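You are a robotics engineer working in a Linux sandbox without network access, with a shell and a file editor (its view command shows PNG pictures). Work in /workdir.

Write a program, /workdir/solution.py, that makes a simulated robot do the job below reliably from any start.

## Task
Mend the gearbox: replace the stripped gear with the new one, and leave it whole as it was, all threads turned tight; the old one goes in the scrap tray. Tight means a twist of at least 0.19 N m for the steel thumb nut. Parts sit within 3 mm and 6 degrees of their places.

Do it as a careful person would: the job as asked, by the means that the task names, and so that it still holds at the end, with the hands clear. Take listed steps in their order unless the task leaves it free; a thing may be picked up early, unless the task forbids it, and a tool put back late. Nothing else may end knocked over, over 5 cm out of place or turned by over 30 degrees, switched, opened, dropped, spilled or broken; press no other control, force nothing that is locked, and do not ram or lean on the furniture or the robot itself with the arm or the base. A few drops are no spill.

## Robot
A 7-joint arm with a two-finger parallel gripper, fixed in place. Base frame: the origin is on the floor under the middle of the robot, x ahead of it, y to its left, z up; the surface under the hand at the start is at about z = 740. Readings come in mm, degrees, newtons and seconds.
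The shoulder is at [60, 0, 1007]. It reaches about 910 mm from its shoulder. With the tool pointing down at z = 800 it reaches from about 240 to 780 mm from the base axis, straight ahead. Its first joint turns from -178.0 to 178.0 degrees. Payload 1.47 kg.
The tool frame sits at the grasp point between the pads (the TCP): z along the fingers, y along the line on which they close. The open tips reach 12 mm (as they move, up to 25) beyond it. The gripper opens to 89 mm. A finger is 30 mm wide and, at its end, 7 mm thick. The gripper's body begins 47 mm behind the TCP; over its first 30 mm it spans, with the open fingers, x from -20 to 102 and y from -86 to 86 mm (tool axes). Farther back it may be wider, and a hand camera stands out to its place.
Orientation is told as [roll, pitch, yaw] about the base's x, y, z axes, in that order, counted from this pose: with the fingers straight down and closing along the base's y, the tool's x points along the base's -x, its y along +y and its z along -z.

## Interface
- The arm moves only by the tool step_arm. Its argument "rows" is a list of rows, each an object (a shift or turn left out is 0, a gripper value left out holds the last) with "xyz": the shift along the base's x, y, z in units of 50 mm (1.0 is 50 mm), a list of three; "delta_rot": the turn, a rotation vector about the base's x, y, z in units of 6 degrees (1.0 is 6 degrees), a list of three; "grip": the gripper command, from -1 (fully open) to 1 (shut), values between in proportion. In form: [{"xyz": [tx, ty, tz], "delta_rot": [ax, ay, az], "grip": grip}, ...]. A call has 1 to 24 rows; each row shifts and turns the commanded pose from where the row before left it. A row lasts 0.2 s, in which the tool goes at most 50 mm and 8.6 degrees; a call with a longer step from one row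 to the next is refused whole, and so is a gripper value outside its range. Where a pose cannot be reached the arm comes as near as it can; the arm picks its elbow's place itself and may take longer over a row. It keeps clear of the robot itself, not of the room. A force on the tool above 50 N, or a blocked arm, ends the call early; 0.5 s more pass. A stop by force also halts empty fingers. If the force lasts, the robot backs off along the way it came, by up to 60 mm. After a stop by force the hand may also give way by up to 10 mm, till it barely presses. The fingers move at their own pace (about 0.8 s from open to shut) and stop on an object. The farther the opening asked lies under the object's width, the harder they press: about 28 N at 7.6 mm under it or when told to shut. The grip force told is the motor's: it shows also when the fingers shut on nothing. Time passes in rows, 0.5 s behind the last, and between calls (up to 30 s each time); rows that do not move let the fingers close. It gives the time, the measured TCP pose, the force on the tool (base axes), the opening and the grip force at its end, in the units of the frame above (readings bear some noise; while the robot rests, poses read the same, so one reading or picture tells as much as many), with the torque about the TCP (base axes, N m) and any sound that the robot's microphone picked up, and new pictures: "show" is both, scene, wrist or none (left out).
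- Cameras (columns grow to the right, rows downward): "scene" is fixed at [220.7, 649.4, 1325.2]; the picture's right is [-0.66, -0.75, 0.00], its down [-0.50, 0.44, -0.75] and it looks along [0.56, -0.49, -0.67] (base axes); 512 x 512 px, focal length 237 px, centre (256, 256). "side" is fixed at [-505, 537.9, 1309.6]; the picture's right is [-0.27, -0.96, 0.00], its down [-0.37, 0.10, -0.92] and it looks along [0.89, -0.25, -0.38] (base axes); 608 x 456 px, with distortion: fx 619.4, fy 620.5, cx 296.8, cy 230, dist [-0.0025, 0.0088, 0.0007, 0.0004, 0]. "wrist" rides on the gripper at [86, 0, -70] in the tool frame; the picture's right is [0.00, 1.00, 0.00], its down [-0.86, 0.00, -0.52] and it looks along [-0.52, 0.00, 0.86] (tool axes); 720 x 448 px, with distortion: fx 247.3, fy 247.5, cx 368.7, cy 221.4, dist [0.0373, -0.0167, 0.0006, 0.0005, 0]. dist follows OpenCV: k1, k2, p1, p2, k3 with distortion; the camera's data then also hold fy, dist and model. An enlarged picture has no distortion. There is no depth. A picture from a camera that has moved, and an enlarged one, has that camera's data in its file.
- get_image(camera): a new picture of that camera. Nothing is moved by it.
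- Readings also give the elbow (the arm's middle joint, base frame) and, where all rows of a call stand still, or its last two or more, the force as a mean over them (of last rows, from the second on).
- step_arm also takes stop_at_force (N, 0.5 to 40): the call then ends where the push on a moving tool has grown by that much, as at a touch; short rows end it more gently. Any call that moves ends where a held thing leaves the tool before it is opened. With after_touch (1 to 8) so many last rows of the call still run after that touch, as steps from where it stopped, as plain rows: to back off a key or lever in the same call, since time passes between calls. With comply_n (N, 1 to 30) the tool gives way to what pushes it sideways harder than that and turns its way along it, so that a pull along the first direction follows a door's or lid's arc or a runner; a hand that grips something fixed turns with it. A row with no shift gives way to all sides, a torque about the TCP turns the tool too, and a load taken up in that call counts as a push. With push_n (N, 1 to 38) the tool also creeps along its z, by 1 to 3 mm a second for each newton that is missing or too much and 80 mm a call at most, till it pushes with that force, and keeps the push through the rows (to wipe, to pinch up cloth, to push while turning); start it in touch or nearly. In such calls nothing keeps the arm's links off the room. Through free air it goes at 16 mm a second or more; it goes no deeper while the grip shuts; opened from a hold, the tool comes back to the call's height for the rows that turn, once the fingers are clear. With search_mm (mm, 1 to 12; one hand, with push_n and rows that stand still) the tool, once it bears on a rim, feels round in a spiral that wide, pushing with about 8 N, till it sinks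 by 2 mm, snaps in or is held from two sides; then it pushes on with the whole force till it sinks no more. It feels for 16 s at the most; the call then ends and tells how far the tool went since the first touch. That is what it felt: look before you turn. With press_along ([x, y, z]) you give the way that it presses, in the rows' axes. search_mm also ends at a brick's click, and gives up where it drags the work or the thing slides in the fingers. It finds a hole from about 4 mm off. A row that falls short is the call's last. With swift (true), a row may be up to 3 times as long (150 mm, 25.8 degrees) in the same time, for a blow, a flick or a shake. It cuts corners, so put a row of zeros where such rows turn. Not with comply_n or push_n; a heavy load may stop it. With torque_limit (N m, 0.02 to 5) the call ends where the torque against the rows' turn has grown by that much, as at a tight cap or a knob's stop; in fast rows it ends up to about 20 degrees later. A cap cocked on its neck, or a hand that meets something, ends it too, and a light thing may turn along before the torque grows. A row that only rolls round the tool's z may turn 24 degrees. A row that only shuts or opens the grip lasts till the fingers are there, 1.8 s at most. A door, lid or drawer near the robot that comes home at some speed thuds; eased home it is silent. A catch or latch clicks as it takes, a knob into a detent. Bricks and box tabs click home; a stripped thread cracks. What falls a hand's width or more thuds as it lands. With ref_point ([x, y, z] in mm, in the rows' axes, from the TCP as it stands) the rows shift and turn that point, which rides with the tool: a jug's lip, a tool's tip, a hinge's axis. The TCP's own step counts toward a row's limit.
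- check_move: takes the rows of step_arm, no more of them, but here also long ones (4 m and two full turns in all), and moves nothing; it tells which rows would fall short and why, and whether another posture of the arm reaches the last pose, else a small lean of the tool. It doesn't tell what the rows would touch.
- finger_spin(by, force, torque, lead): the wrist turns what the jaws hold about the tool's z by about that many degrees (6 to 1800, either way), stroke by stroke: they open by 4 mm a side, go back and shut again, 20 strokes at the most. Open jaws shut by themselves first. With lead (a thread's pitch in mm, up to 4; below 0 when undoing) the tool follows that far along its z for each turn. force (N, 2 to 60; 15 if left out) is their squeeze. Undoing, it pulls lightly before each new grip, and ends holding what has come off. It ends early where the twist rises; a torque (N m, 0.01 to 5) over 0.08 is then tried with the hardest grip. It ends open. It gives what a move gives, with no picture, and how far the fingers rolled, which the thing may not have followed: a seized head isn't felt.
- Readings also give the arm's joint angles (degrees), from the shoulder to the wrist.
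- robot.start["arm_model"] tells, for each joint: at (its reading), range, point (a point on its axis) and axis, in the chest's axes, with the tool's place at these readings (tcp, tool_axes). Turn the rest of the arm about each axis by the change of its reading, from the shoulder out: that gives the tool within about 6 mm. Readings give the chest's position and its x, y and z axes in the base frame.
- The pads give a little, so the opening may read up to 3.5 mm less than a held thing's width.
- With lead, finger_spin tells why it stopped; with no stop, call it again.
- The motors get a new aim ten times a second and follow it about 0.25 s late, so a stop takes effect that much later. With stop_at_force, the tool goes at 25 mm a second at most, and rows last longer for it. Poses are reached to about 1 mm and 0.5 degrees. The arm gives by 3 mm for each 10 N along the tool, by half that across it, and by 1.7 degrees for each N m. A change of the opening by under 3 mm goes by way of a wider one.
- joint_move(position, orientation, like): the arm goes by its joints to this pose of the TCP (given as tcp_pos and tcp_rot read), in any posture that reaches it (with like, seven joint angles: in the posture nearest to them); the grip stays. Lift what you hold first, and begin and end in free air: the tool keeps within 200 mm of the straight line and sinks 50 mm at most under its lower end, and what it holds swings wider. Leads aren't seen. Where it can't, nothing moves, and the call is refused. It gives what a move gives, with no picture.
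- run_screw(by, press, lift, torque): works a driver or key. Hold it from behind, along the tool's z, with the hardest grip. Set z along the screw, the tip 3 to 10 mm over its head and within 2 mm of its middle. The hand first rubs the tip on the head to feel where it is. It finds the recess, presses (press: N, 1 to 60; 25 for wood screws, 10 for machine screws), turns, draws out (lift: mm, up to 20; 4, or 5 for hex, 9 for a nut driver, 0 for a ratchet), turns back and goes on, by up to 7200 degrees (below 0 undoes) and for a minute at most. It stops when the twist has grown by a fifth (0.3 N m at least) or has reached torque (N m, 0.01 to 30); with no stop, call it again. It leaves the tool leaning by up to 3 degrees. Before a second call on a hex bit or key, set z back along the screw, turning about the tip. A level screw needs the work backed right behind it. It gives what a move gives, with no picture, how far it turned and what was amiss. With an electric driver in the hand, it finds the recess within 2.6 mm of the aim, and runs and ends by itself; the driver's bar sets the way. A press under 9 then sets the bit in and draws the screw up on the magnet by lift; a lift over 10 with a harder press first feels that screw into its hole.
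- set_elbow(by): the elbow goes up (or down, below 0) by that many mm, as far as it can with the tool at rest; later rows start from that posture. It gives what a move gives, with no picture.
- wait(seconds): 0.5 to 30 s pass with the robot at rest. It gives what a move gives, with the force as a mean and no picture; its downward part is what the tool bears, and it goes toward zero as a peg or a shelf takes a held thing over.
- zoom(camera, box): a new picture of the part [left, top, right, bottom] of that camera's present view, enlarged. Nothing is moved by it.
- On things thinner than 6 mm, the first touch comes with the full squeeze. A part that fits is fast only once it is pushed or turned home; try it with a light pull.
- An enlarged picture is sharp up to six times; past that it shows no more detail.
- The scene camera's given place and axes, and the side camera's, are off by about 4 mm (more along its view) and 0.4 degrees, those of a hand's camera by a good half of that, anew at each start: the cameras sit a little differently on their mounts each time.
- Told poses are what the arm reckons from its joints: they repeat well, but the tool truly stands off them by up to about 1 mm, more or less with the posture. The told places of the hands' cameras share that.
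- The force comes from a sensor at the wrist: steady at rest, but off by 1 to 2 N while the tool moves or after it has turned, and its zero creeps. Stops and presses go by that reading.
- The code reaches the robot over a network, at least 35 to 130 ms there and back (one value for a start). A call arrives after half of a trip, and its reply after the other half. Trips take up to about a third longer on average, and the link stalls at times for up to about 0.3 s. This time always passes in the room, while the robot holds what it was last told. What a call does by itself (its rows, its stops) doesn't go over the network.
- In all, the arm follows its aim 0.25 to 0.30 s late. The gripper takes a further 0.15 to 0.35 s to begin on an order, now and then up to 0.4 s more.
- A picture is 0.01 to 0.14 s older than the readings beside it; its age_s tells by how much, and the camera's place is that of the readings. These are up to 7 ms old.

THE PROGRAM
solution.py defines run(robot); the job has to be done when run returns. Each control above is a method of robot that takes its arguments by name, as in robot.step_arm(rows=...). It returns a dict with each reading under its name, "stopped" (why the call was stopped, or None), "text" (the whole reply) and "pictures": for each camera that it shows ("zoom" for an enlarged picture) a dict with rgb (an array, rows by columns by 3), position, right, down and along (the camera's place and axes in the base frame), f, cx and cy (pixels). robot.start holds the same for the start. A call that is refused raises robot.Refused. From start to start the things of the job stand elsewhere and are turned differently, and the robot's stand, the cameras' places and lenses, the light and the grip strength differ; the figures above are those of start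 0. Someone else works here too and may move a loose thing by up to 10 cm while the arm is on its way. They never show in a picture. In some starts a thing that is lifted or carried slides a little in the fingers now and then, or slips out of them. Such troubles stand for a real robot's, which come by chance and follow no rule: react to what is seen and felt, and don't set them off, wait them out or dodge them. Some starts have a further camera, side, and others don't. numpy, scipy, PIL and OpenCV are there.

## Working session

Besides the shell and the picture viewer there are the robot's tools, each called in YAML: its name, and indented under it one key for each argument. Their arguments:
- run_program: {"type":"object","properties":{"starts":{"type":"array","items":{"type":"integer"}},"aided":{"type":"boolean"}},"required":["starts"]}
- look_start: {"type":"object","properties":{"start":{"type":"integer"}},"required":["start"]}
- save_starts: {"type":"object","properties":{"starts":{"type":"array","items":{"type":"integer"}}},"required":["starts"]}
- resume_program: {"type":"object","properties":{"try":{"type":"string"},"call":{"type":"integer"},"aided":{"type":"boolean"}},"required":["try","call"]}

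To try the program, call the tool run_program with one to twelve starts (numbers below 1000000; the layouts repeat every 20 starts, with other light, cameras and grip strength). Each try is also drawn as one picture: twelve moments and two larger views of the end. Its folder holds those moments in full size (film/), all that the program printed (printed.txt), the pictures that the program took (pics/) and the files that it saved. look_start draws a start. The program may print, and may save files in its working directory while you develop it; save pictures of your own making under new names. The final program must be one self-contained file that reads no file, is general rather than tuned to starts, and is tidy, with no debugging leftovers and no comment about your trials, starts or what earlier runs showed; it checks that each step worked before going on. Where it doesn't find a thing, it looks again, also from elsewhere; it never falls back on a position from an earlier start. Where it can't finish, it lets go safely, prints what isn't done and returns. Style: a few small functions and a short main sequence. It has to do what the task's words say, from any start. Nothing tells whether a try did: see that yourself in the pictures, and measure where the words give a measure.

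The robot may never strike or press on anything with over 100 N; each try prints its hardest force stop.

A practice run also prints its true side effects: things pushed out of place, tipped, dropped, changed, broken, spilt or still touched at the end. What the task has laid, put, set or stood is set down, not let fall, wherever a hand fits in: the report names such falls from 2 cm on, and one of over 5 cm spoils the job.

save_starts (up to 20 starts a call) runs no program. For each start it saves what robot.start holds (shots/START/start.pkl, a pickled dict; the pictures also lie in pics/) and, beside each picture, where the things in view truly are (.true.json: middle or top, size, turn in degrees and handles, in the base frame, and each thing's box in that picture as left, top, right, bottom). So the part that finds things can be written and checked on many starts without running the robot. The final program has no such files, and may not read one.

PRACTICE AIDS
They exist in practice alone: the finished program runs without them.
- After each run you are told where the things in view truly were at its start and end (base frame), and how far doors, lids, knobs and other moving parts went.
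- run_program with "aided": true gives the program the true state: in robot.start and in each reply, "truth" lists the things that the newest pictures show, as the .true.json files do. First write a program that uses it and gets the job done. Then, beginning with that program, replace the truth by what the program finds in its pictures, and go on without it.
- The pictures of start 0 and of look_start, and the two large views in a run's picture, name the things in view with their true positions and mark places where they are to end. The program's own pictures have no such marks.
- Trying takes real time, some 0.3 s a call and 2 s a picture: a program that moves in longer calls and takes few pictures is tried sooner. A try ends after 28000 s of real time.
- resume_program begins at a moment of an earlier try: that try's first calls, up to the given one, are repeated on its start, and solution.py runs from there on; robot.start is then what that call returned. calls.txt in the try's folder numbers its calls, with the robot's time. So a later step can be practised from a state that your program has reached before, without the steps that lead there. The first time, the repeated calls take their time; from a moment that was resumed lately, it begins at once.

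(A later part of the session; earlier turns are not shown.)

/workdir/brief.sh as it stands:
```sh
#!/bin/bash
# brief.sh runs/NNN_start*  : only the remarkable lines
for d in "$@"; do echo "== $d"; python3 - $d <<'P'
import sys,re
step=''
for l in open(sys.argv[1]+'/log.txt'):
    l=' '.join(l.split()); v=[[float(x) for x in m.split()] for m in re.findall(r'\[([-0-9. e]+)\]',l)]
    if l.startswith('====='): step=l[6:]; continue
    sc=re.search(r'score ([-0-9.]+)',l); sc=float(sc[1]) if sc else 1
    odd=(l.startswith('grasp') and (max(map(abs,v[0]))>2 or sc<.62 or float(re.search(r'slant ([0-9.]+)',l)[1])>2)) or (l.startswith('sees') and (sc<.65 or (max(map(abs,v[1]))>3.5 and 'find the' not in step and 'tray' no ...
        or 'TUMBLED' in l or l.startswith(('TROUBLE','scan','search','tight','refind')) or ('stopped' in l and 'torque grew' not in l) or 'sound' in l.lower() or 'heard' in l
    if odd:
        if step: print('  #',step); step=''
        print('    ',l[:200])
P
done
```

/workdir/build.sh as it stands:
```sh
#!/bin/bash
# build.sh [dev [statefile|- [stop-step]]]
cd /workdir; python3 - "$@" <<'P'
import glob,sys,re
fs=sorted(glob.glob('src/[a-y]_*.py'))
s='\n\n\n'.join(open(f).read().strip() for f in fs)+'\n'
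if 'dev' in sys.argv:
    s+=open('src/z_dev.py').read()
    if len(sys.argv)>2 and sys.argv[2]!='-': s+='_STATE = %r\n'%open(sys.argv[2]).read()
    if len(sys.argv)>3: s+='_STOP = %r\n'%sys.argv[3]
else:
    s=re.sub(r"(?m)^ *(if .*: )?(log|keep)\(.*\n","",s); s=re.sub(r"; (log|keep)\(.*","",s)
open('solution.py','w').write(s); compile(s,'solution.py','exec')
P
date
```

run_program:
  starts: [52,53,54,55,56,57,58,59,60,61,62,63]

```text
start 52: the program ran to its end; ended at 598 s after 293 calls; force stops 0; side effects: none; picture: runs/028_start52/film.png
truly, at the start (base frame, mm): gearbox housing middle [502.0, 312.0, 784.0], turned -11.0 degrees; brass pinion middle [458.0, 315.0, 796.0], turned -11.0 degrees; large gear middle [533.0, 299.0, 796.0], turned -11.0 degrees; new gear middle [656.0, 110.0, 759.0], turned 130.0 degrees; gear cover middle [501.0, 306.0, 815.0], turned -11.0 degrees; steel thumb nut middle [433.0, 320.0, 817.0], turned -11.0 degrees; steel thumb nut middle [569.0, 292.0, 817.0], turned -11.0 degrees; stripped gear middle [490.0, 309.0, 796.0], turned -11.0 degrees; scrap top [408.0, 458.0, 755.0], turned -43.0 degrees; brown work mat middle [520.0, 277.0, 745.0], turned -43.0 degrees
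truly, at the end (base frame, mm): gearbox housing middle [502.0, 310.0, 784.0], turned -11.0 degrees; brass pinion middle [458.0, 313.0, 796.0], turned -11.0 degrees; large gear middle [533.0, 298.0, 796.0], turned -11.0 degrees; new gear middle [490.0, 307.0, 796.0], turned 44.0 degrees; gear cover middle [501.0, 305.0, 815.0], turned -11.0 degrees; steel thumb nut middle [433.0, 318.0, 817.0], turned 121.0 degrees; steel thumb nut middle [568.0, 291.0, 817.0], turned -89.0 degrees; stripped gear middle [408.0, 460.0, 763.0], turned 3.0 degrees; scrap top [409.0, 458.0, 755.0], turned -43.0 degrees; brown work mat middle [520.0, 278.0, 745.0], turned -43.0 degrees; scrap tray middle [409.0, 458.0, 765.0], turned -43.0 degrees; gearbox leaflet middle [800.0, 515.0, 873.0], turned -60.0 degrees
fit the new gear: the grip has missed
Thumb nut 1 is tightened to 0.33 N m.
Thumb nut 2 is tightened to 0.30 N m.
The gearbox is mended.

start 53: the program ran to its end; ended at 560 s after 276 calls; force stops 0; side effects: none; picture: runs/028_start53/film.png
truly, at the start (base frame, mm): gearbox housing middle [451.0, 347.0, 784.0], turned -64.0 degrees; large gear middle [460.0, 315.0, 796.0], turned -64.0 degrees; new gear middle [600.0, 278.0, 759.0], turned -124.0 degrees; gear cover middle [446.0, 344.0, 815.0], turned -64.0 degrees; steel thumb nut middle [416.0, 407.0, 817.0], turned -64.0 degrees; steel thumb nut middle [476.0, 282.0, 817.0], turned -64.0 degrees; stripped gear middle [442.0, 355.0, 796.0], turned -64.0 degrees; scrap top [544.0, 476.0, 752.0], turned 17.0 degrees; brown work mat middle [475.0, 336.0, 745.0], turned -45.0 degrees; scrap tray middle [545.0, 477.0, 762.0], turned 17.0 degrees
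truly, at the end (base frame, mm): gearbox housing middle [451.0, 347.0, 784.0], turned -64.0 degrees; large gear middle [460.0, 314.0, 796.0], turned -65.0 degrees; new gear middle [440.0, 355.0, 796.0], turned -10.0 degrees; gear cover middle [446.0, 344.0, 815.0], turned -64.0 degrees; steel thumb nut middle [415.0, 406.0, 817.0], turned 98.0 degrees; steel thumb nut middle [475.0, 282.0, 817.0], turned -108.0 degrees; stripped gear middle [546.0, 477.0, 760.0], turned 102.0 degrees; scrap top [545.0, 477.0, 752.0], turned 18.0 degrees; brown work mat middle [475.0, 337.0, 745.0], turned -45.0 degrees; scrap tray middle [546.0, 478.0, 762.0], turned 18.0 degrees; gearbox leaflet middle [693.0, 618.0, 873.0], turned -54.0 degrees
Thumb nut 1 is tightened to 0.35 N m.
Thumb nut 2 is tightened to 0.30 N m.
The gearbox is mended.

start 54: the program ran to its end; ended at 537 s after 260 calls; force stops 0; side effects: none; picture: runs/028_start54/film.png
truly, at the start (base frame, mm): gearbox housing middle [465.0, 309.0, 784.0], turned -31.0 degrees; brass pinion middle [424.0, 327.0, 796.0], turned -31.0 degrees; large gear middle [490.0, 287.0, 796.0], turned -31.0 degrees; new gear middle [633.0, 183.0, 759.0], turned -143.0 degrees; gear cover middle [462.0, 304.0, 815.0], turned -31.0 degrees; steel thumb nut middle [403.0, 340.0, 817.0], turned -31.0 degrees; steel thumb nut middle [521.0, 268.0, 817.0], turned -31.0 degrees; stripped gear middle [452.0, 311.0, 796.0], turned -31.0 degrees; scrap top [422.0, 498.0, 755.0], turned -51.0 degrees; scrap tray middle [422.0, 498.0, 765.0], turned -51.0 degrees
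truly, at the end (base frame, mm): gearbox housing middle [464.0, 309.0, 784.0], turned -32.0 degrees; brass pinion middle [423.0, 327.0, 796.0], turned -31.0 degrees; large gear middle [489.0, 286.0, 796.0], turned -32.0 degrees; new gear middle [451.0, 310.0, 796.0], turned 148.0 degrees; gear cover middle [461.0, 304.0, 815.0], turned -32.0 degrees; steel thumb nut middle [402.0, 340.0, 817.0], turned 130.0 degrees; steel thumb nut middle [520.0, 267.0, 817.0], turned -69.0 degrees; stripped gear middle [421.0, 500.0, 763.0], turned -19.0 degrees; scrap top [423.0, 498.0, 755.0], turned -51.0 degrees; brown work mat middle [509.0, 304.0, 745.0], turned -51.0 degrees; scrap tray middle [423.0, 498.0, 765.0], turned -51.0 degrees; gearbox leaflet middle [716.0, 527.0, 873.0], turned -45.0 degrees
Thumb nut 1 is tightened to 0.30 N m.
Thumb nut 2 is tightened to 0.30 N m.
The gearbox is mended.

start 55: the program ran to its end; ended at 564 s after 280 calls; force stops 0; side effects: none; picture: runs/028_start55/film.png
truly, at the start (base frame, mm): gearbox housing middle [461.0, 283.0, 784.0], turned -41.0 degrees; brass pinion middle [424.0, 307.0, 796.0], turned -41.0 degrees; large gear middle [482.0, 257.0, 796.0], turned -41.0 degrees; new gear middle [569.0, 184.0, 759.0], turned -145.0 degrees; gear cover middle [458.0, 278.0, 815.0], turned -41.0 degrees; steel thumb nut middle [406.0, 324.0, 817.0], turned -41.0 degrees; steel thumb nut middle [510.0, 233.0, 817.0], turned -41.0 degrees; stripped gear middle [450.0, 287.0, 796.0], turned -41.0 degrees; scrap top [330.0, 400.0, 755.0], turned -147.0 degrees; brown work mat middle [452.0, 299.0, 745.0], turned -36.0 degrees; scrap tray middle [330.0, 400.0, 765.0], turned -147.0 degrees
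truly, at the end (base frame, mm): gearbox housing middle [460.0, 281.0, 784.0], turned -42.0 degrees; brass pinion middle [424.0, 306.0, 796.0], turned -42.0 degrees; large gear middle [480.0, 254.0, 796.0], turned -43.0 degrees; new gear middle [448.0, 284.0, 796.0], turned 137.0 degrees; gear cover middle [457.0, 276.0, 815.0], turned -43.0 degrees; steel thumb nut middle [405.0, 323.0, 817.0], turned -144.0 degrees; steel thumb nut middle [507.0, 229.0, 817.0], turned -84.0 degrees; stripped gear middle [330.0, 401.0, 763.0], turned -21.0 degrees; scrap top [330.0, 401.0, 755.0], turned -147.0 degrees; brown work mat middle [452.0, 299.0, 745.0], turned -36.0 degrees; scrap tray middle [330.0, 401.0, 765.0], turned -147.0 degrees; gearbox leaflet middle [681.0, 559.0, 873.0], turned -57.0 degrees
Thumb nut 1 is tightened to 0.29 N m.
Thumb nut 2 is tightened to 0.35 N m.
The gearbox is mended.

start 56: the program ran to its end; ended at 546 s after 281 calls; force stops 0; side effects: none; picture: runs/028_start56/film.png
truly, at the start (base frame, mm): gearbox housing middle [462.0, 248.0, 784.0], turned -40.0 degrees; brass pinion middle [425.0, 271.0, 796.0], turned -40.0 degrees; large gear middle [484.0, 222.0, 796.0], turned -40.0 degrees; new gear middle [462.0, 407.0, 759.0], turned -159.0 degrees; gear cover middle [458.0, 243.0, 815.0], turned -40.0 degrees; steel thumb nut middle [405.0, 287.0, 817.0], turned -40.0 degrees; steel thumb nut middle [511.0, 199.0, 817.0], turned -40.0 degrees; stripped gear middle [450.0, 251.0, 796.0], turned -40.0 degrees; scrap top [347.0, 449.0, 755.0], turned -44.0 degrees; brown work mat middle [455.0, 266.0, 745.0], turned -44.0 degrees
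truly, at the end (base frame, mm): gearbox housing middle [461.0, 246.0, 784.0], turned -40.0 degrees; brass pinion middle [424.0, 270.0, 796.0], turned -40.0 degrees; large gear middle [483.0, 221.0, 796.0], turned -40.0 degrees; gear cover middle [457.0, 242.0, 815.0], turned -40.0 degrees; steel thumb nut middle [405.0, 286.0, 817.0], turned 122.0 degrees; steel thumb nut middle [510.0, 197.0, 817.0], turned -82.0 degrees; stripped gear middle [349.0, 451.0, 763.0], turned -9.0 degrees; scrap top [347.0, 449.0, 755.0], turned -44.0 degrees; brown work mat middle [455.0, 267.0, 745.0], turned -44.0 degrees; scrap tray middle [347.0, 449.0, 765.0], turned -44.0 degrees; gearbox leaflet middle [793.0, 436.0, 873.0], turned -65.0 degrees
Thumb nut 1 is tightened to 0.32 N m.
Thumb nut 2 is tightened to 0.31 N m.
The gearbox is mended.

start 57: the program ran to its end; ended at 561 s after 277 calls; force stops 0; side effects: none; picture: runs/028_start57/film.png
truly, at the start (base frame, mm): gearbox housing middle [355.0, 327.0, 784.0], turned -82.0 degrees; brass pinion middle [343.0, 370.0, 796.0], turned -82.0 degrees; large gear middle [353.0, 294.0, 796.0], turned -82.0 degrees; new gear middle [476.0, 250.0, 759.0], turned 29.0 degrees; gear cover middle [349.0, 327.0, 815.0], turned -82.0 degrees; steel thumb nut middle [340.0, 395.0, 817.0], turned -82.0 degrees; steel thumb nut middle [358.0, 258.0, 817.0], turned -82.0 degrees; stripped gear middle [348.0, 338.0, 796.0], turned -82.0 degrees; scrap top [245.0, 479.0, 755.0], turned -37.0 degrees; scrap tray middle [245.0, 479.0, 765.0], turned -37.0 degrees
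truly, at the end (base frame, mm): gearbox housing middle [354.0, 326.0, 784.0], turned -83.0 degrees; brass pinion middle [342.0, 369.0, 796.0], turned -82.0 degrees; large gear middle [352.0, 293.0, 796.0], turned -82.0 degrees; gear cover middle [348.0, 325.0, 815.0], turned -83.0 degrees; steel thumb nut middle [339.0, 394.0, 817.0], turned 65.0 degrees; steel thumb nut middle [357.0, 257.0, 817.0], turned -100.0 degrees; stripped gear middle [246.0, 479.0, 763.0], turned -60.0 degrees; scrap top [245.0, 479.0, 755.0], turned -37.0 degrees; brown work mat middle [377.0, 313.0, 745.0], turned -37.0 degrees; scrap tray middle [245.0, 479.0, 765.0], turned -37.0 degrees; gearbox leaflet middle [612.0, 541.0, 873.0], turned -52.0 degrees
Thumb nut 1 is tightened to 0.30 N m.
Thumb nut 2 is tightened to 0.32 N m.
The gearbox is mended.

start 58: the program ran to its end; ended at 605 s after 288 calls; force stops 0; side effects: none; picture: runs/028_start58/film.png
truly, at the start (base frame, mm): gearbox housing middle [444.0, 272.0, 784.0], turned -51.0 degrees; brass pinion middle [411.0, 302.0, 796.0], turned -51.0 degrees; large gear middle [460.0, 243.0, 796.0], turned -51.0 degrees; new gear middle [624.0, 226.0, 759.0], turned 19.0 degrees; gear cover middle [439.0, 268.0, 815.0], turned -51.0 degrees; steel thumb nut middle [395.0, 322.0, 817.0], turned -51.0 degrees; steel thumb nut middle [483.0, 215.0, 817.0], turned -51.0 degrees; stripped gear middle [433.0, 278.0, 796.0], turned -51.0 degrees; scrap top [279.0, 422.0, 755.0], turned -35.0 degrees; scrap tray middle [279.0, 422.0, 765.0], turned -35.0 degrees; brown work mat middle [417.0, 260.0, 745.0], turned -35.0 degrees; gearbox leaflet middle [574.0, 535.0, 873.0], turned -44.0 degrees;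 red t-shirt middle [241.0, 731.0, 779.0], its own corners (two of the hem, then the upper outer ends) [[302.0, 707.0, 745.0], [233.0, 709.0, 745.0], [174.0, 815.0, 745.0], [252.0, 777.0, 745.0]], the middle of its top edge [243.0, 755.0, 823.0], 17% lying open; white basket middle [219.0, 735.0, 770.0], turned -45.0 degrees
truly, at the end (base frame, mm): gearbox housing middle [443.0, 270.0, 784.0], turned -51.0 degrees; brass pinion middle [411.0, 301.0, 796.0], turned -51.0 degrees; large gear middle [459.0, 241.0, 796.0], turned -51.0 degrees; new gear middle [432.0, 275.0, 796.0], turned -52.0 degrees; gear cover middle [439.0, 267.0, 815.0], turned -51.0 degrees; steel thumb nut middle [396.0, 321.0, 817.0], turned 139.0 degrees; steel thumb nut middle [482.0, 213.0, 817.0], turned -80.0 degrees; stripped gear middle [281.0, 424.0, 763.0], turned -30.0 degrees; scrap top [280.0, 422.0, 755.0], turned -35.0 degrees; brown work mat middle [418.0, 261.0, 745.0], turned -35.0 degrees; scrap tray middle [280.0, 422.0, 765.0], turned -35.0 degrees; gearbox leaflet middle [574.0, 535.0, 873.0], turned -44.0 degrees
fit the cover: the grip has missed
Thumb nut 1 is tightened to 0.30 N m.
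Thumb nut 2 is tightened to 0.34 N m.
The gearbox is mended.

start 59: the program ran to its end; ended at 546 s after 261 calls; force stops 0; side effects: none; picture: runs/028_start59/film.png
truly, at the start (base frame, mm): gearbox housing middle [475.0, 315.0, 784.0], turned -40.0 degrees; brass pinion middle [437.0, 338.0, 796.0], turned -40.0 degrees; large gear middle [496.0, 289.0, 796.0], turned -40.0 degrees; new gear middle [632.0, 197.0, 759.0], turned -46.0 degrees; gear cover middle [471.0, 310.0, 815.0], turned -40.0 degrees; steel thumb nut middle [418.0, 354.0, 817.0], turned -40.0 degrees; steel thumb nut middle [524.0, 266.0, 817.0], turned -40.0 degrees; stripped gear middle [463.0, 318.0, 796.0], turned -40.0 degrees; scrap top [326.0, 435.0, 755.0], turned -41.0 degrees; scrap tray middle [326.0, 435.0, 765.0], turned -41.0 degrees; brown work mat middle [445.0, 260.0, 745.0], turned -41.0 degrees
truly, at the end (base frame, mm): gearbox housing middle [474.0, 313.0, 784.0], turned -41.0 degrees; brass pinion middle [437.0, 338.0, 796.0], turned -41.0 degrees; large gear middle [495.0, 287.0, 796.0], turned -40.0 degrees; new gear middle [461.0, 316.0, 796.0], turned -112.0 degrees; gear cover middle [470.0, 310.0, 815.0], turned -41.0 degrees; steel thumb nut middle [418.0, 354.0, 817.0], turned 125.0 degrees; steel thumb nut middle [522.0, 264.0, 817.0], turned -83.0 degrees; stripped gear middle [326.0, 438.0, 763.0], turned -16.0 degrees; scrap top [326.0, 436.0, 755.0], turned -41.0 degrees; scrap tray middle [326.0, 436.0, 765.0], turned -41.0 degrees; brown work mat middle [445.0, 260.0, 745.0], turned -41.0 degrees; gearbox leaflet middle [682.0, 453.0, 873.0], turned -32.0 degrees
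Thumb nut 1 is tightened to 0.33 N m.
Thumb nut 2 is tightened to 0.32 N m.
The gearbox is mended.

start 60: the program ran to its end; ended at 575 s after 303 calls; force stops 0; side effects: none; picture: runs/028_start60/film.png
truly, at the start (base frame, mm): gearbox housing middle [564.0, 287.0, 784.0], turned -35.0 degrees; brass pinion middle [525.0, 308.0, 796.0], turned -35.0 degrees; large gear middle [588.0, 263.0, 796.0], turned -35.0 degrees; new gear middle [734.0, 144.0, 759.0], turned 57.0 degrees; gear cover middle [561.0, 282.0, 815.0], turned -35.0 degrees; steel thumb nut middle [504.0, 322.0, 817.0], turned -35.0 degrees; steel thumb nut middle [617.0, 242.0, 817.0], turned -35.0 degrees; stripped gear middle [552.0, 290.0, 796.0], turned -35.0 degrees; scrap top [426.0, 409.0, 755.0], turned 98.0 degrees; brown work mat middle [527.0, 286.0, 745.0], turned -45.0 degrees; scrap tray middle [426.0, 409.0, 765.0], turned 98.0 degrees
truly, at the end (base frame, mm): gearbox housing middle [563.0, 287.0, 784.0], turned -36.0 degrees; brass pinion middle [524.0, 309.0, 796.0], turned -36.0 degrees; large gear middle [587.0, 263.0, 796.0], turned -36.0 degrees; new gear middle [550.0, 289.0, 796.0], turned -18.0 degrees; gear cover middle [560.0, 283.0, 815.0], turned -36.0 degrees; steel thumb nut middle [504.0, 323.0, 817.0], turned 116.0 degrees; steel thumb nut middle [616.0, 242.0, 817.0], turned -87.0 degrees; stripped gear middle [425.0, 410.0, 763.0], turned -16.0 degrees; scrap top [426.0, 409.0, 755.0], turned 98.0 degrees; brown work mat middle [527.0, 287.0, 745.0], turned -45.0 degrees; scrap tray middle [426.0, 409.0, 765.0], turned 98.0 degrees; gearbox leaflet middle [807.0, 469.0, 873.0], turned -34.0 degrees
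Thumb nut 1 is tightened to 0.26 N m.
Thumb nut 2 is tightened to 0.30 N m.
The gearbox is mended.

start 61: the program ran to its end; ended at 561 s after 264 calls; force stops 0; side effects: none; picture: runs/028_start61/film.png
truly, at the start (base frame, mm): gearbox housing middle [312.0, 323.0, 784.0], turned -62.0 degrees; brass pinion middle [287.0, 359.0, 796.0], turned -62.0 degrees; large gear middle [322.0, 291.0, 796.0], turned -62.0 degrees; new gear middle [366.0, 466.0, 759.0], turned 53.0 degrees; gear cover middle [307.0, 320.0, 815.0], turned -62.0 degrees; steel thumb nut middle [275.0, 381.0, 817.0], turned -62.0 degrees; steel thumb nut middle [339.0, 259.0, 817.0], turned -62.0 degrees; stripped gear middle [303.0, 330.0, 796.0], turned -62.0 degrees; scrap top [455.0, 425.0, 752.0], turned -117.0 degrees
truly, at the end (base frame, mm): gearbox housing middle [311.0, 322.0, 784.0], turned -62.0 degrees; brass pinion middle [286.0, 358.0, 796.0], turned -62.0 degrees; large gear middle [321.0, 290.0, 796.0], turned -62.0 degrees; new gear middle [301.0, 330.0, 796.0], turned 47.0 degrees; gear cover middle [307.0, 319.0, 815.0], turned -63.0 degrees; steel thumb nut middle [274.0, 380.0, 817.0], turned 95.0 degrees; steel thumb nut middle [338.0, 258.0, 817.0], turned -103.0 degrees; stripped gear middle [455.0, 424.0, 761.0], turned 175.0 degrees; scrap top [456.0, 426.0, 752.0], turned -118.0 degrees; brown work mat middle [349.0, 328.0, 745.0], turned -45.0 degrees; scrap tray middle [457.0, 427.0, 762.0], turned -118.0 degrees; gearbox leaflet middle [642.0, 528.0, 873.0], turned -46.0 degrees
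Thumb nut 1 is tightened to 0.32 N m.
Thumb nut 2 is tightened to 0.39 N m.
The gearbox is mended.

start 62: the program ran to its end; ended at 616 s after 314 calls; force stops 0; side effects: none; picture: runs/028_start62/film.png
truly, at the start (base frame, mm): gearbox housing middle [527.0, 205.0, 784.0], turned -57.0 degrees; large gear middle [540.0, 174.0, 796.0], turned -57.0 degrees; new gear middle [585.0, 329.0, 748.0], turned 112.0 degrees; gear cover middle [522.0, 202.0, 815.0], turned -57.0 degrees; steel thumb nut middle [484.0, 260.0, 817.0], turned -57.0 degrees; steel thumb nut middle [560.0, 144.0, 817.0], turned -57.0 degrees; scrap top [396.0, 358.0, 755.0], turned -37.0 degrees; scrap tray middle [396.0, 358.0, 765.0], turned -37.0 degrees; red t-shirt middle [312.0, 660.0, 779.0], its own corners (two of the hem, then the upper outer ends) [[373.0, 636.0, 745.0], [304.0, 638.0, 745.0], [245.0, 744.0, 745.0], [323.0, 706.0, 745.0]], the middle of its top edge [314.0, 685.0, 823.0], 17% lying open; white basket middle [290.0, 665.0, 770.0], turned -45.0 degrees
truly, at the end (base frame, mm): gearbox housing middle [526.0, 205.0, 784.0], turned -58.0 degrees; large gear middle [538.0, 174.0, 796.0], turned -58.0 degrees; new gear middle [515.0, 211.0, 796.0], turned -4.0 degrees; gear cover middle [521.0, 202.0, 815.0], turned -57.0 degrees; steel thumb nut middle [483.0, 260.0, 817.0], turned 93.0 degrees; steel thumb nut middle [558.0, 143.0, 817.0], turned -84.0 degrees; stripped gear middle [397.0, 359.0, 763.0], turned -32.0 degrees; scrap top [396.0, 358.0, 755.0], turned -37.0 degrees; brown work mat middle [526.0, 190.0, 745.0], turned -37.0 degrees; scrap tray middle [396.0, 358.0, 765.0], turned -37.0 degrees; gearbox leaflet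 middle [666.0, 503.0, 873.0], turned -51.0 degrees
Thumb nut 1 is tightened to 0.29 N m.
start the second nut: the grip has missed
Thumb nut 2 is tightened to 0.30 N m.
The gearbox is mended.

start 63: the program ran to its end; ended at 590 s after 320 calls; force stops 0; side effects: none; picture: runs/028_start63/film.png
truly, at the start (base frame, mm): gearbox housing middle [447.0, 269.0, 784.0], turned -73.0 degrees; brass pinion middle [429.0, 310.0, 796.0], turned -73.0 degrees; large gear middle [451.0, 236.0, 796.0], turned -73.0 degrees; new gear middle [530.0, 138.0, 759.0], turned 15.0 degrees; gear cover middle [442.0, 267.0, 815.0], turned -73.0 degrees; steel thumb nut middle [422.0, 334.0, 817.0], turned -73.0 degrees; steel thumb nut middle [462.0, 201.0, 817.0], turned -73.0 degrees; stripped gear middle [439.0, 279.0, 796.0], turned -73.0 degrees; scrap top [351.0, 432.0, 755.0], turned -46.0 degrees; brown work mat middle [453.0, 246.0, 745.0], turned -46.0 degrees; scrap tray middle [351.0, 432.0, 765.0], turned -46.0 degrees
truly, at the end (base frame, mm): gearbox housing middle [445.0, 267.0, 784.0], turned -74.0 degrees; brass pinion middle [428.0, 308.0, 796.0], turned -74.0 degrees; large gear middle [448.0, 234.0, 796.0], turned -74.0 degrees; new gear middle [436.0, 276.0, 796.0], turned 123.0 degrees; gear cover middle [439.0, 265.0, 815.0], turned -74.0 degrees; steel thumb nut middle [421.0, 332.0, 817.0], turned 110.0 degrees; steel thumb nut middle [458.0, 199.0, 817.0], turned 130.0 degrees; stripped gear middle [353.0, 434.0, 763.0], turned -55.0 degrees; scrap top [351.0, 432.0, 755.0], turned -46.0 degrees; brown work mat middle [453.0, 246.0, 745.0], turned -46.0 degrees; scrap tray middle [351.0, 432.0, 765.0], turned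 -46.0 degrees; gearbox leaflet middle [684.0, 448.0, 873.0], turned -62.0 degrees
Thumb nut 1 is tightened to 0.29 N m.
start the second nut: the grip has missed
Thumb nut 2 is tightened to 0.29 N m.
The gearbox is mended.
```

```bash
cd /workdir && ./brief.sh runs/028_start* | cut -c1-170
```

```text
== runs/028_start52
  # take off the cover after call 86
     sees cover [500.94 306.61 804.02] [-0.22 0.85 -1.08] tilt 0.39 score 0.63
  # fit the new gear after call 122
     TROUBLE the grip has missed
     sees new gear [647.58 96.58 765.56] [ -8.59 -13.33 15.46] tilt 56.09 score 0.1 TUMBLEDTUMBLED
     scan [(array([592.8 , 75.05, 739.1 ]), 0.56), (array([596.55, 79.46, 750.1 ]), 0.65), (array([599.05, 82.61, 759.1 ]), 0.63), (array([602.17, 87.03, 770.1 ]), 0.52),
     150 t327 489.0 307.8 821.1 | -1.1 0.0 161.6 F 0.6 0.4 0.9 Mz 0.0 w 13.3 28 q7 55 push_n=6 search=3 the tool went since the first touch: [-0.3, -0.9, -0.1] stopped in
     search
  # fit the cover after call 154
     grasp cover [ 0.19 0.55 -4.2 ] slant 0.09 score 0.85
  # tighten the first nut after call 188
     tight 0.33 peak 0.37 steps 5 idle 0.0
  # tighten the second nut after call 239
     tight 0.3 peak 0.32 steps 22 idle 0.0
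== runs/028_start53
  # find the scrap tray after call 22
     sees scrap tray [546.88 475.58 742.07] [ -1.85 -10.04 -8.53] tilt 4.0 score 0.8
     sees scrap tray [546.21 475.39 742.91] [-0.67 -0.2 0.84] tilt 4.77 score 0.77
  # lay the stripped gear in the scrap tray after call 104
     sees scrap tray [546.46 475.91 743.53] [0.25 0.52 0.62] tilt 4.76 score 0.76
     sees stripped gear [546.88 475.86 750.91] [-1.18 -1.38 -2.19] tilt 7.03 score 0.9
  # fit the new gear after call 124
     139 t306 441.0 354.9 821.6 | 0.1 0.7 -57.8 F 0.1 -0.4 0.3 Mz -0.01 w 14.0 28 q7 -69 push_n=6 search=3 the tool went since the first touch: [0.9, -1.7, -17.0] stopped
     search
  # tighten the first nut after call 177
     tight 0.35 peak 0.39 steps 6 idle 0.03
  # tighten the second nut after call 229
     tight 0.3 peak 0.36 steps 15 idle 0.0
== runs/028_start54
  # tighten the first nut after call 174
     tight 0.3 peak 0.33 steps 3 idle 0.03
  # tighten the second nut after call 223
     tight 0.3 peak 0.36 steps 5 idle 0.04
== runs/028_start55
  # tighten the first nut after call 174
     tight 0.29 peak 0.33 steps 24 idle 0.0
  # tighten the second nut after call 244
     tight 0.35 peak 0.36 steps 4 idle 0.0
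== runs/028_start56
  # fit the new gear after call 122
     grasp new gear [0.32 0.19 0.08] slant 0.14 score 0.6
     137 t285 448.5 250.7 821.5 | -0.7 -0.2 134.6 F 0.0 0.4 0.0 Mz 0.0 w 13.9 28 q7 83 push_n=6 search=3 the tool went since the first touch: [-0.7, -0.4, -0.2] stopped i
     search
  # tighten the first nut after call 175
     tight 0.32 peak 0.37 steps 22 idle 0.0
  # tighten the second nut after call 243
     tight 0.31 peak 0.33 steps 6 idle 0.02
== runs/028_start57
  # fit the new gear after call 122
     137 t290 347.3 338.2 821.5 | 0.6 -0.5 -88.6 F 0.1 0.0 0.7 Mz 0.0 w 13.9 28 q7 -35 push_n=6 search=3 the tool went since the first touch: [-0.1, -1.6, -17.0] stopped 
     search
  # tighten the first nut after call 175
     tight 0.3 peak 0.3 steps 10 idle -0.01
  # tighten the second nut after call 231
     tight 0.32 peak 0.32 steps 14 idle 0.0
== runs/028_start58
  # fit the cover after call 140
     TROUBLE the grip has missed
     sees cover [590.5 135.98 750.96] [18.13 15.66 0.26] tilt 0.29 score 0.43
     scan [(array([611.96, 171.92, 739.7 ]), 0.69), (array([611.96, 171.92, 750.7 ]), 0.8), (array([611.96, 173.12, 759.7 ]), 0.71), (array([613.16, 177.92, 770.7 ]), 0.6
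  # tighten the first nut after call 187
     tight 0.3 peak 0.32 steps 19 idle 0.0
  # tighten the second nut after call 252
     tight 0.34 peak 0.38 steps 4 idle 0.01
== runs/028_start59
  # tighten the first nut after call 174
     tight 0.33 peak 0.38 steps 5 idle -0.01
  # tighten the second nut after call 225
     tight 0.32 peak 0.35 steps 4 idle 0.0
== runs/028_start60
  # tighten the first nut after call 174
     tight 0.26 peak 0.27 steps 27 idle 0.0
  # tighten the second nut after call 247
     tight 0.3 peak 0.32 steps 24 idle -0.01
== runs/028_start61
  # find the scrap tray after call 22
     sees scrap tray [455.12 425.09 745.79] [-9.3 -5.48 -4.41] tilt 8.54 score 0.86
  # lay the stripped gear in the scrap tray after call 103
     sees scrap tray [455.51 425.17 746.37] [0.39 0.08 0.58] tilt 8.61 score 0.84
     sees stripped gear [454.02 423.82 751.63] [-0.75 -0.54 -2.22] tilt 7.61 score 0.88
  # fit the new gear after call 123
     138 t308 301.3 329.9 820.9 | 0.0 0.0 -59.6 F -0.3 -0.1 1.1 Mz 0.01 w 13.6 28 q7 -61 push_n=6 search=3 the tool went since the first touch: [0.3, -1.4, -17.0] stopped
     search
  # tighten the first nut after call 176
     tight 0.32 peak 0.4 steps 5 idle -0.01
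  # tighten the second nut after call 227
     tight 0.39 peak 0.4 steps 5 idle 0.0
== runs/028_start62
  # tighten the first nut after call 192
     tight 0.29 peak 0.32 steps 28 idle -0.01
  # start the second nut after call 249
     TROUBLE the grip has missed
     sees thumb nut [430.86 240.17 760.74] [37.12 5.51 10.34] tilt 56.9 score 0.06
     scan [(array([319.19, 287.69, 739.4 ]), 0.99), (array([321.82, 288.74, 750.4 ]), 1.0), (array([323.39, 289.79, 759.4 ]), 0.98), (array([326.02, 291.36, 770.4 ]), 0.9
  # tighten the second nut after call 279
     tight 0.3 peak 0.32 steps 3 idle 0.0
== runs/028_start63
  # tighten the first nut after call 174
     tight 0.29 peak 0.29 steps 27 idle 0.02
  # start the second nut after call 230
     TROUBLE the grip has missed
     sees thumb nut [532.14 236.1 739.2 ] [-22.8 8.3 -11. ] tilt 0.09 score 0.05 TUMBLED
     scan [(array([572.26, 142.22, 739.2 ]), 0.81), (array([571.74, 147.99, 750.2 ]), 0.9), (array([571.21, 153.24, 759.2 ]), 0.89), (array([571.21, 159.54, 770.2 ]), 0.8
  # tighten the second nut after call 261
     tight 0.29 peak 0.34 steps 27 idle 0.01
```

```bash
cd /workdir && ./build.sh && wc solution.py && grep -nE "\b(log|keep)\(|open\(|pickle|truth|start [0-9]" solution.py; awk 'length>130{print FILENAME": "FNR": "length}' solution.py; grep -n "#" solution.py; python3 - <<'E'
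import ast,collections,builtins
s=open('/workdir/solution.py').read(); t=ast.parse(s)
names=collections.Counter([n.id for n in ast.walk(t) if isinstance(n,ast.Name) and isinstance(n.ctx,ast.Load)]+[n.attr for n in ast.walk(t) if isinstance(n,ast.Attribute) and isinstance(n.ctx,ast.Load)])
defs={n.name for n in ast.walk(t) if isinstance(n,(ast.FunctionDef,ast.ClassDef))}|{n.id for n in ast.walk(t) if isinstance(n,ast.Name) and isinstance(n.ctx,ast.Store)}|{a.arg for a in ast.walk(t) if isinstance(a,ast.arg)}
print('unused',[d for d in defs if not names[d]])
print('undefined',{n.id for n in ast.walk(t) if isinstance(n,ast.Name)}-defs-set(dir(builtins)))
print(sorted([(n.end_lineno-n.lineno+1,n.name) for n in ast.walk(t) if isinstance(n,ast.FunctionDef)])[-8:])
E
```

```text
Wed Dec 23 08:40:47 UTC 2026
 1403  8275 65026 solution.py
510:    return np.moveaxis(np.log(cv2.GaussianBlur(view.rgb, (0, 0), 0.8) + 15), 2, 0)
589:        sizes = abs(np.log(stats[:, cv2.CC_STAT_AREA] * MAP_RES ** 2 / np.prod(TRAY.size)))
21:# ---------------------------------------------------------------- geometry
92:# An outline is an array of short straight edges, each given by its two ends.
119:# ---------------------------------------------------------------- the parts
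132:# The gearbox's frame is that of its cover when fitted.
148:# outline: its edges as seen from above, about `top` over its underside; size: length and width; period: the turn after
149:# which it looks the same; grip: its width between the pads; tips: the finger tips' height on it; waists: the height of
150:# its wheel's middle when it lies upright, on its rim and upside down.
200:# ---------------------------------------------------------------- seeing
487:# ---------------------------------------------------------------- the bench as a whole
632:# ---------------------------------------------------------------- the hand
825:# ---------------------------------------------------------------- finding, taking and laying down parts
852:        self.inside = Pose()  # which way round the gears lie in the box
917:                awkward = abs(wrist_angle(way)) > 165 or way.R[2, 0] > 0.4  # the wrist at its stop, or the camera too low
1126:# ---------------------------------------------------------------- the steps of the job
1239:    tray, floor = job.locate(job.tray), job.bench.z + TRAY_FLOOR - MAT_THICKNESS / 2  # on the mat or beside it
unused ['__init__', 'run', '__matmul__', '_']
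undefined {'Rotation', 'trouble', 'cv2', 'least_squares', 'namedtuple', 'np'}
[(16, 'refine'), (16, 'start_nut'), (17, 'facing'), (17, 'tighten_nut'), (18, 'fit_new_gear'), (18, 'search'), (19, 'free_place'), (28, 'calibrate')]
```

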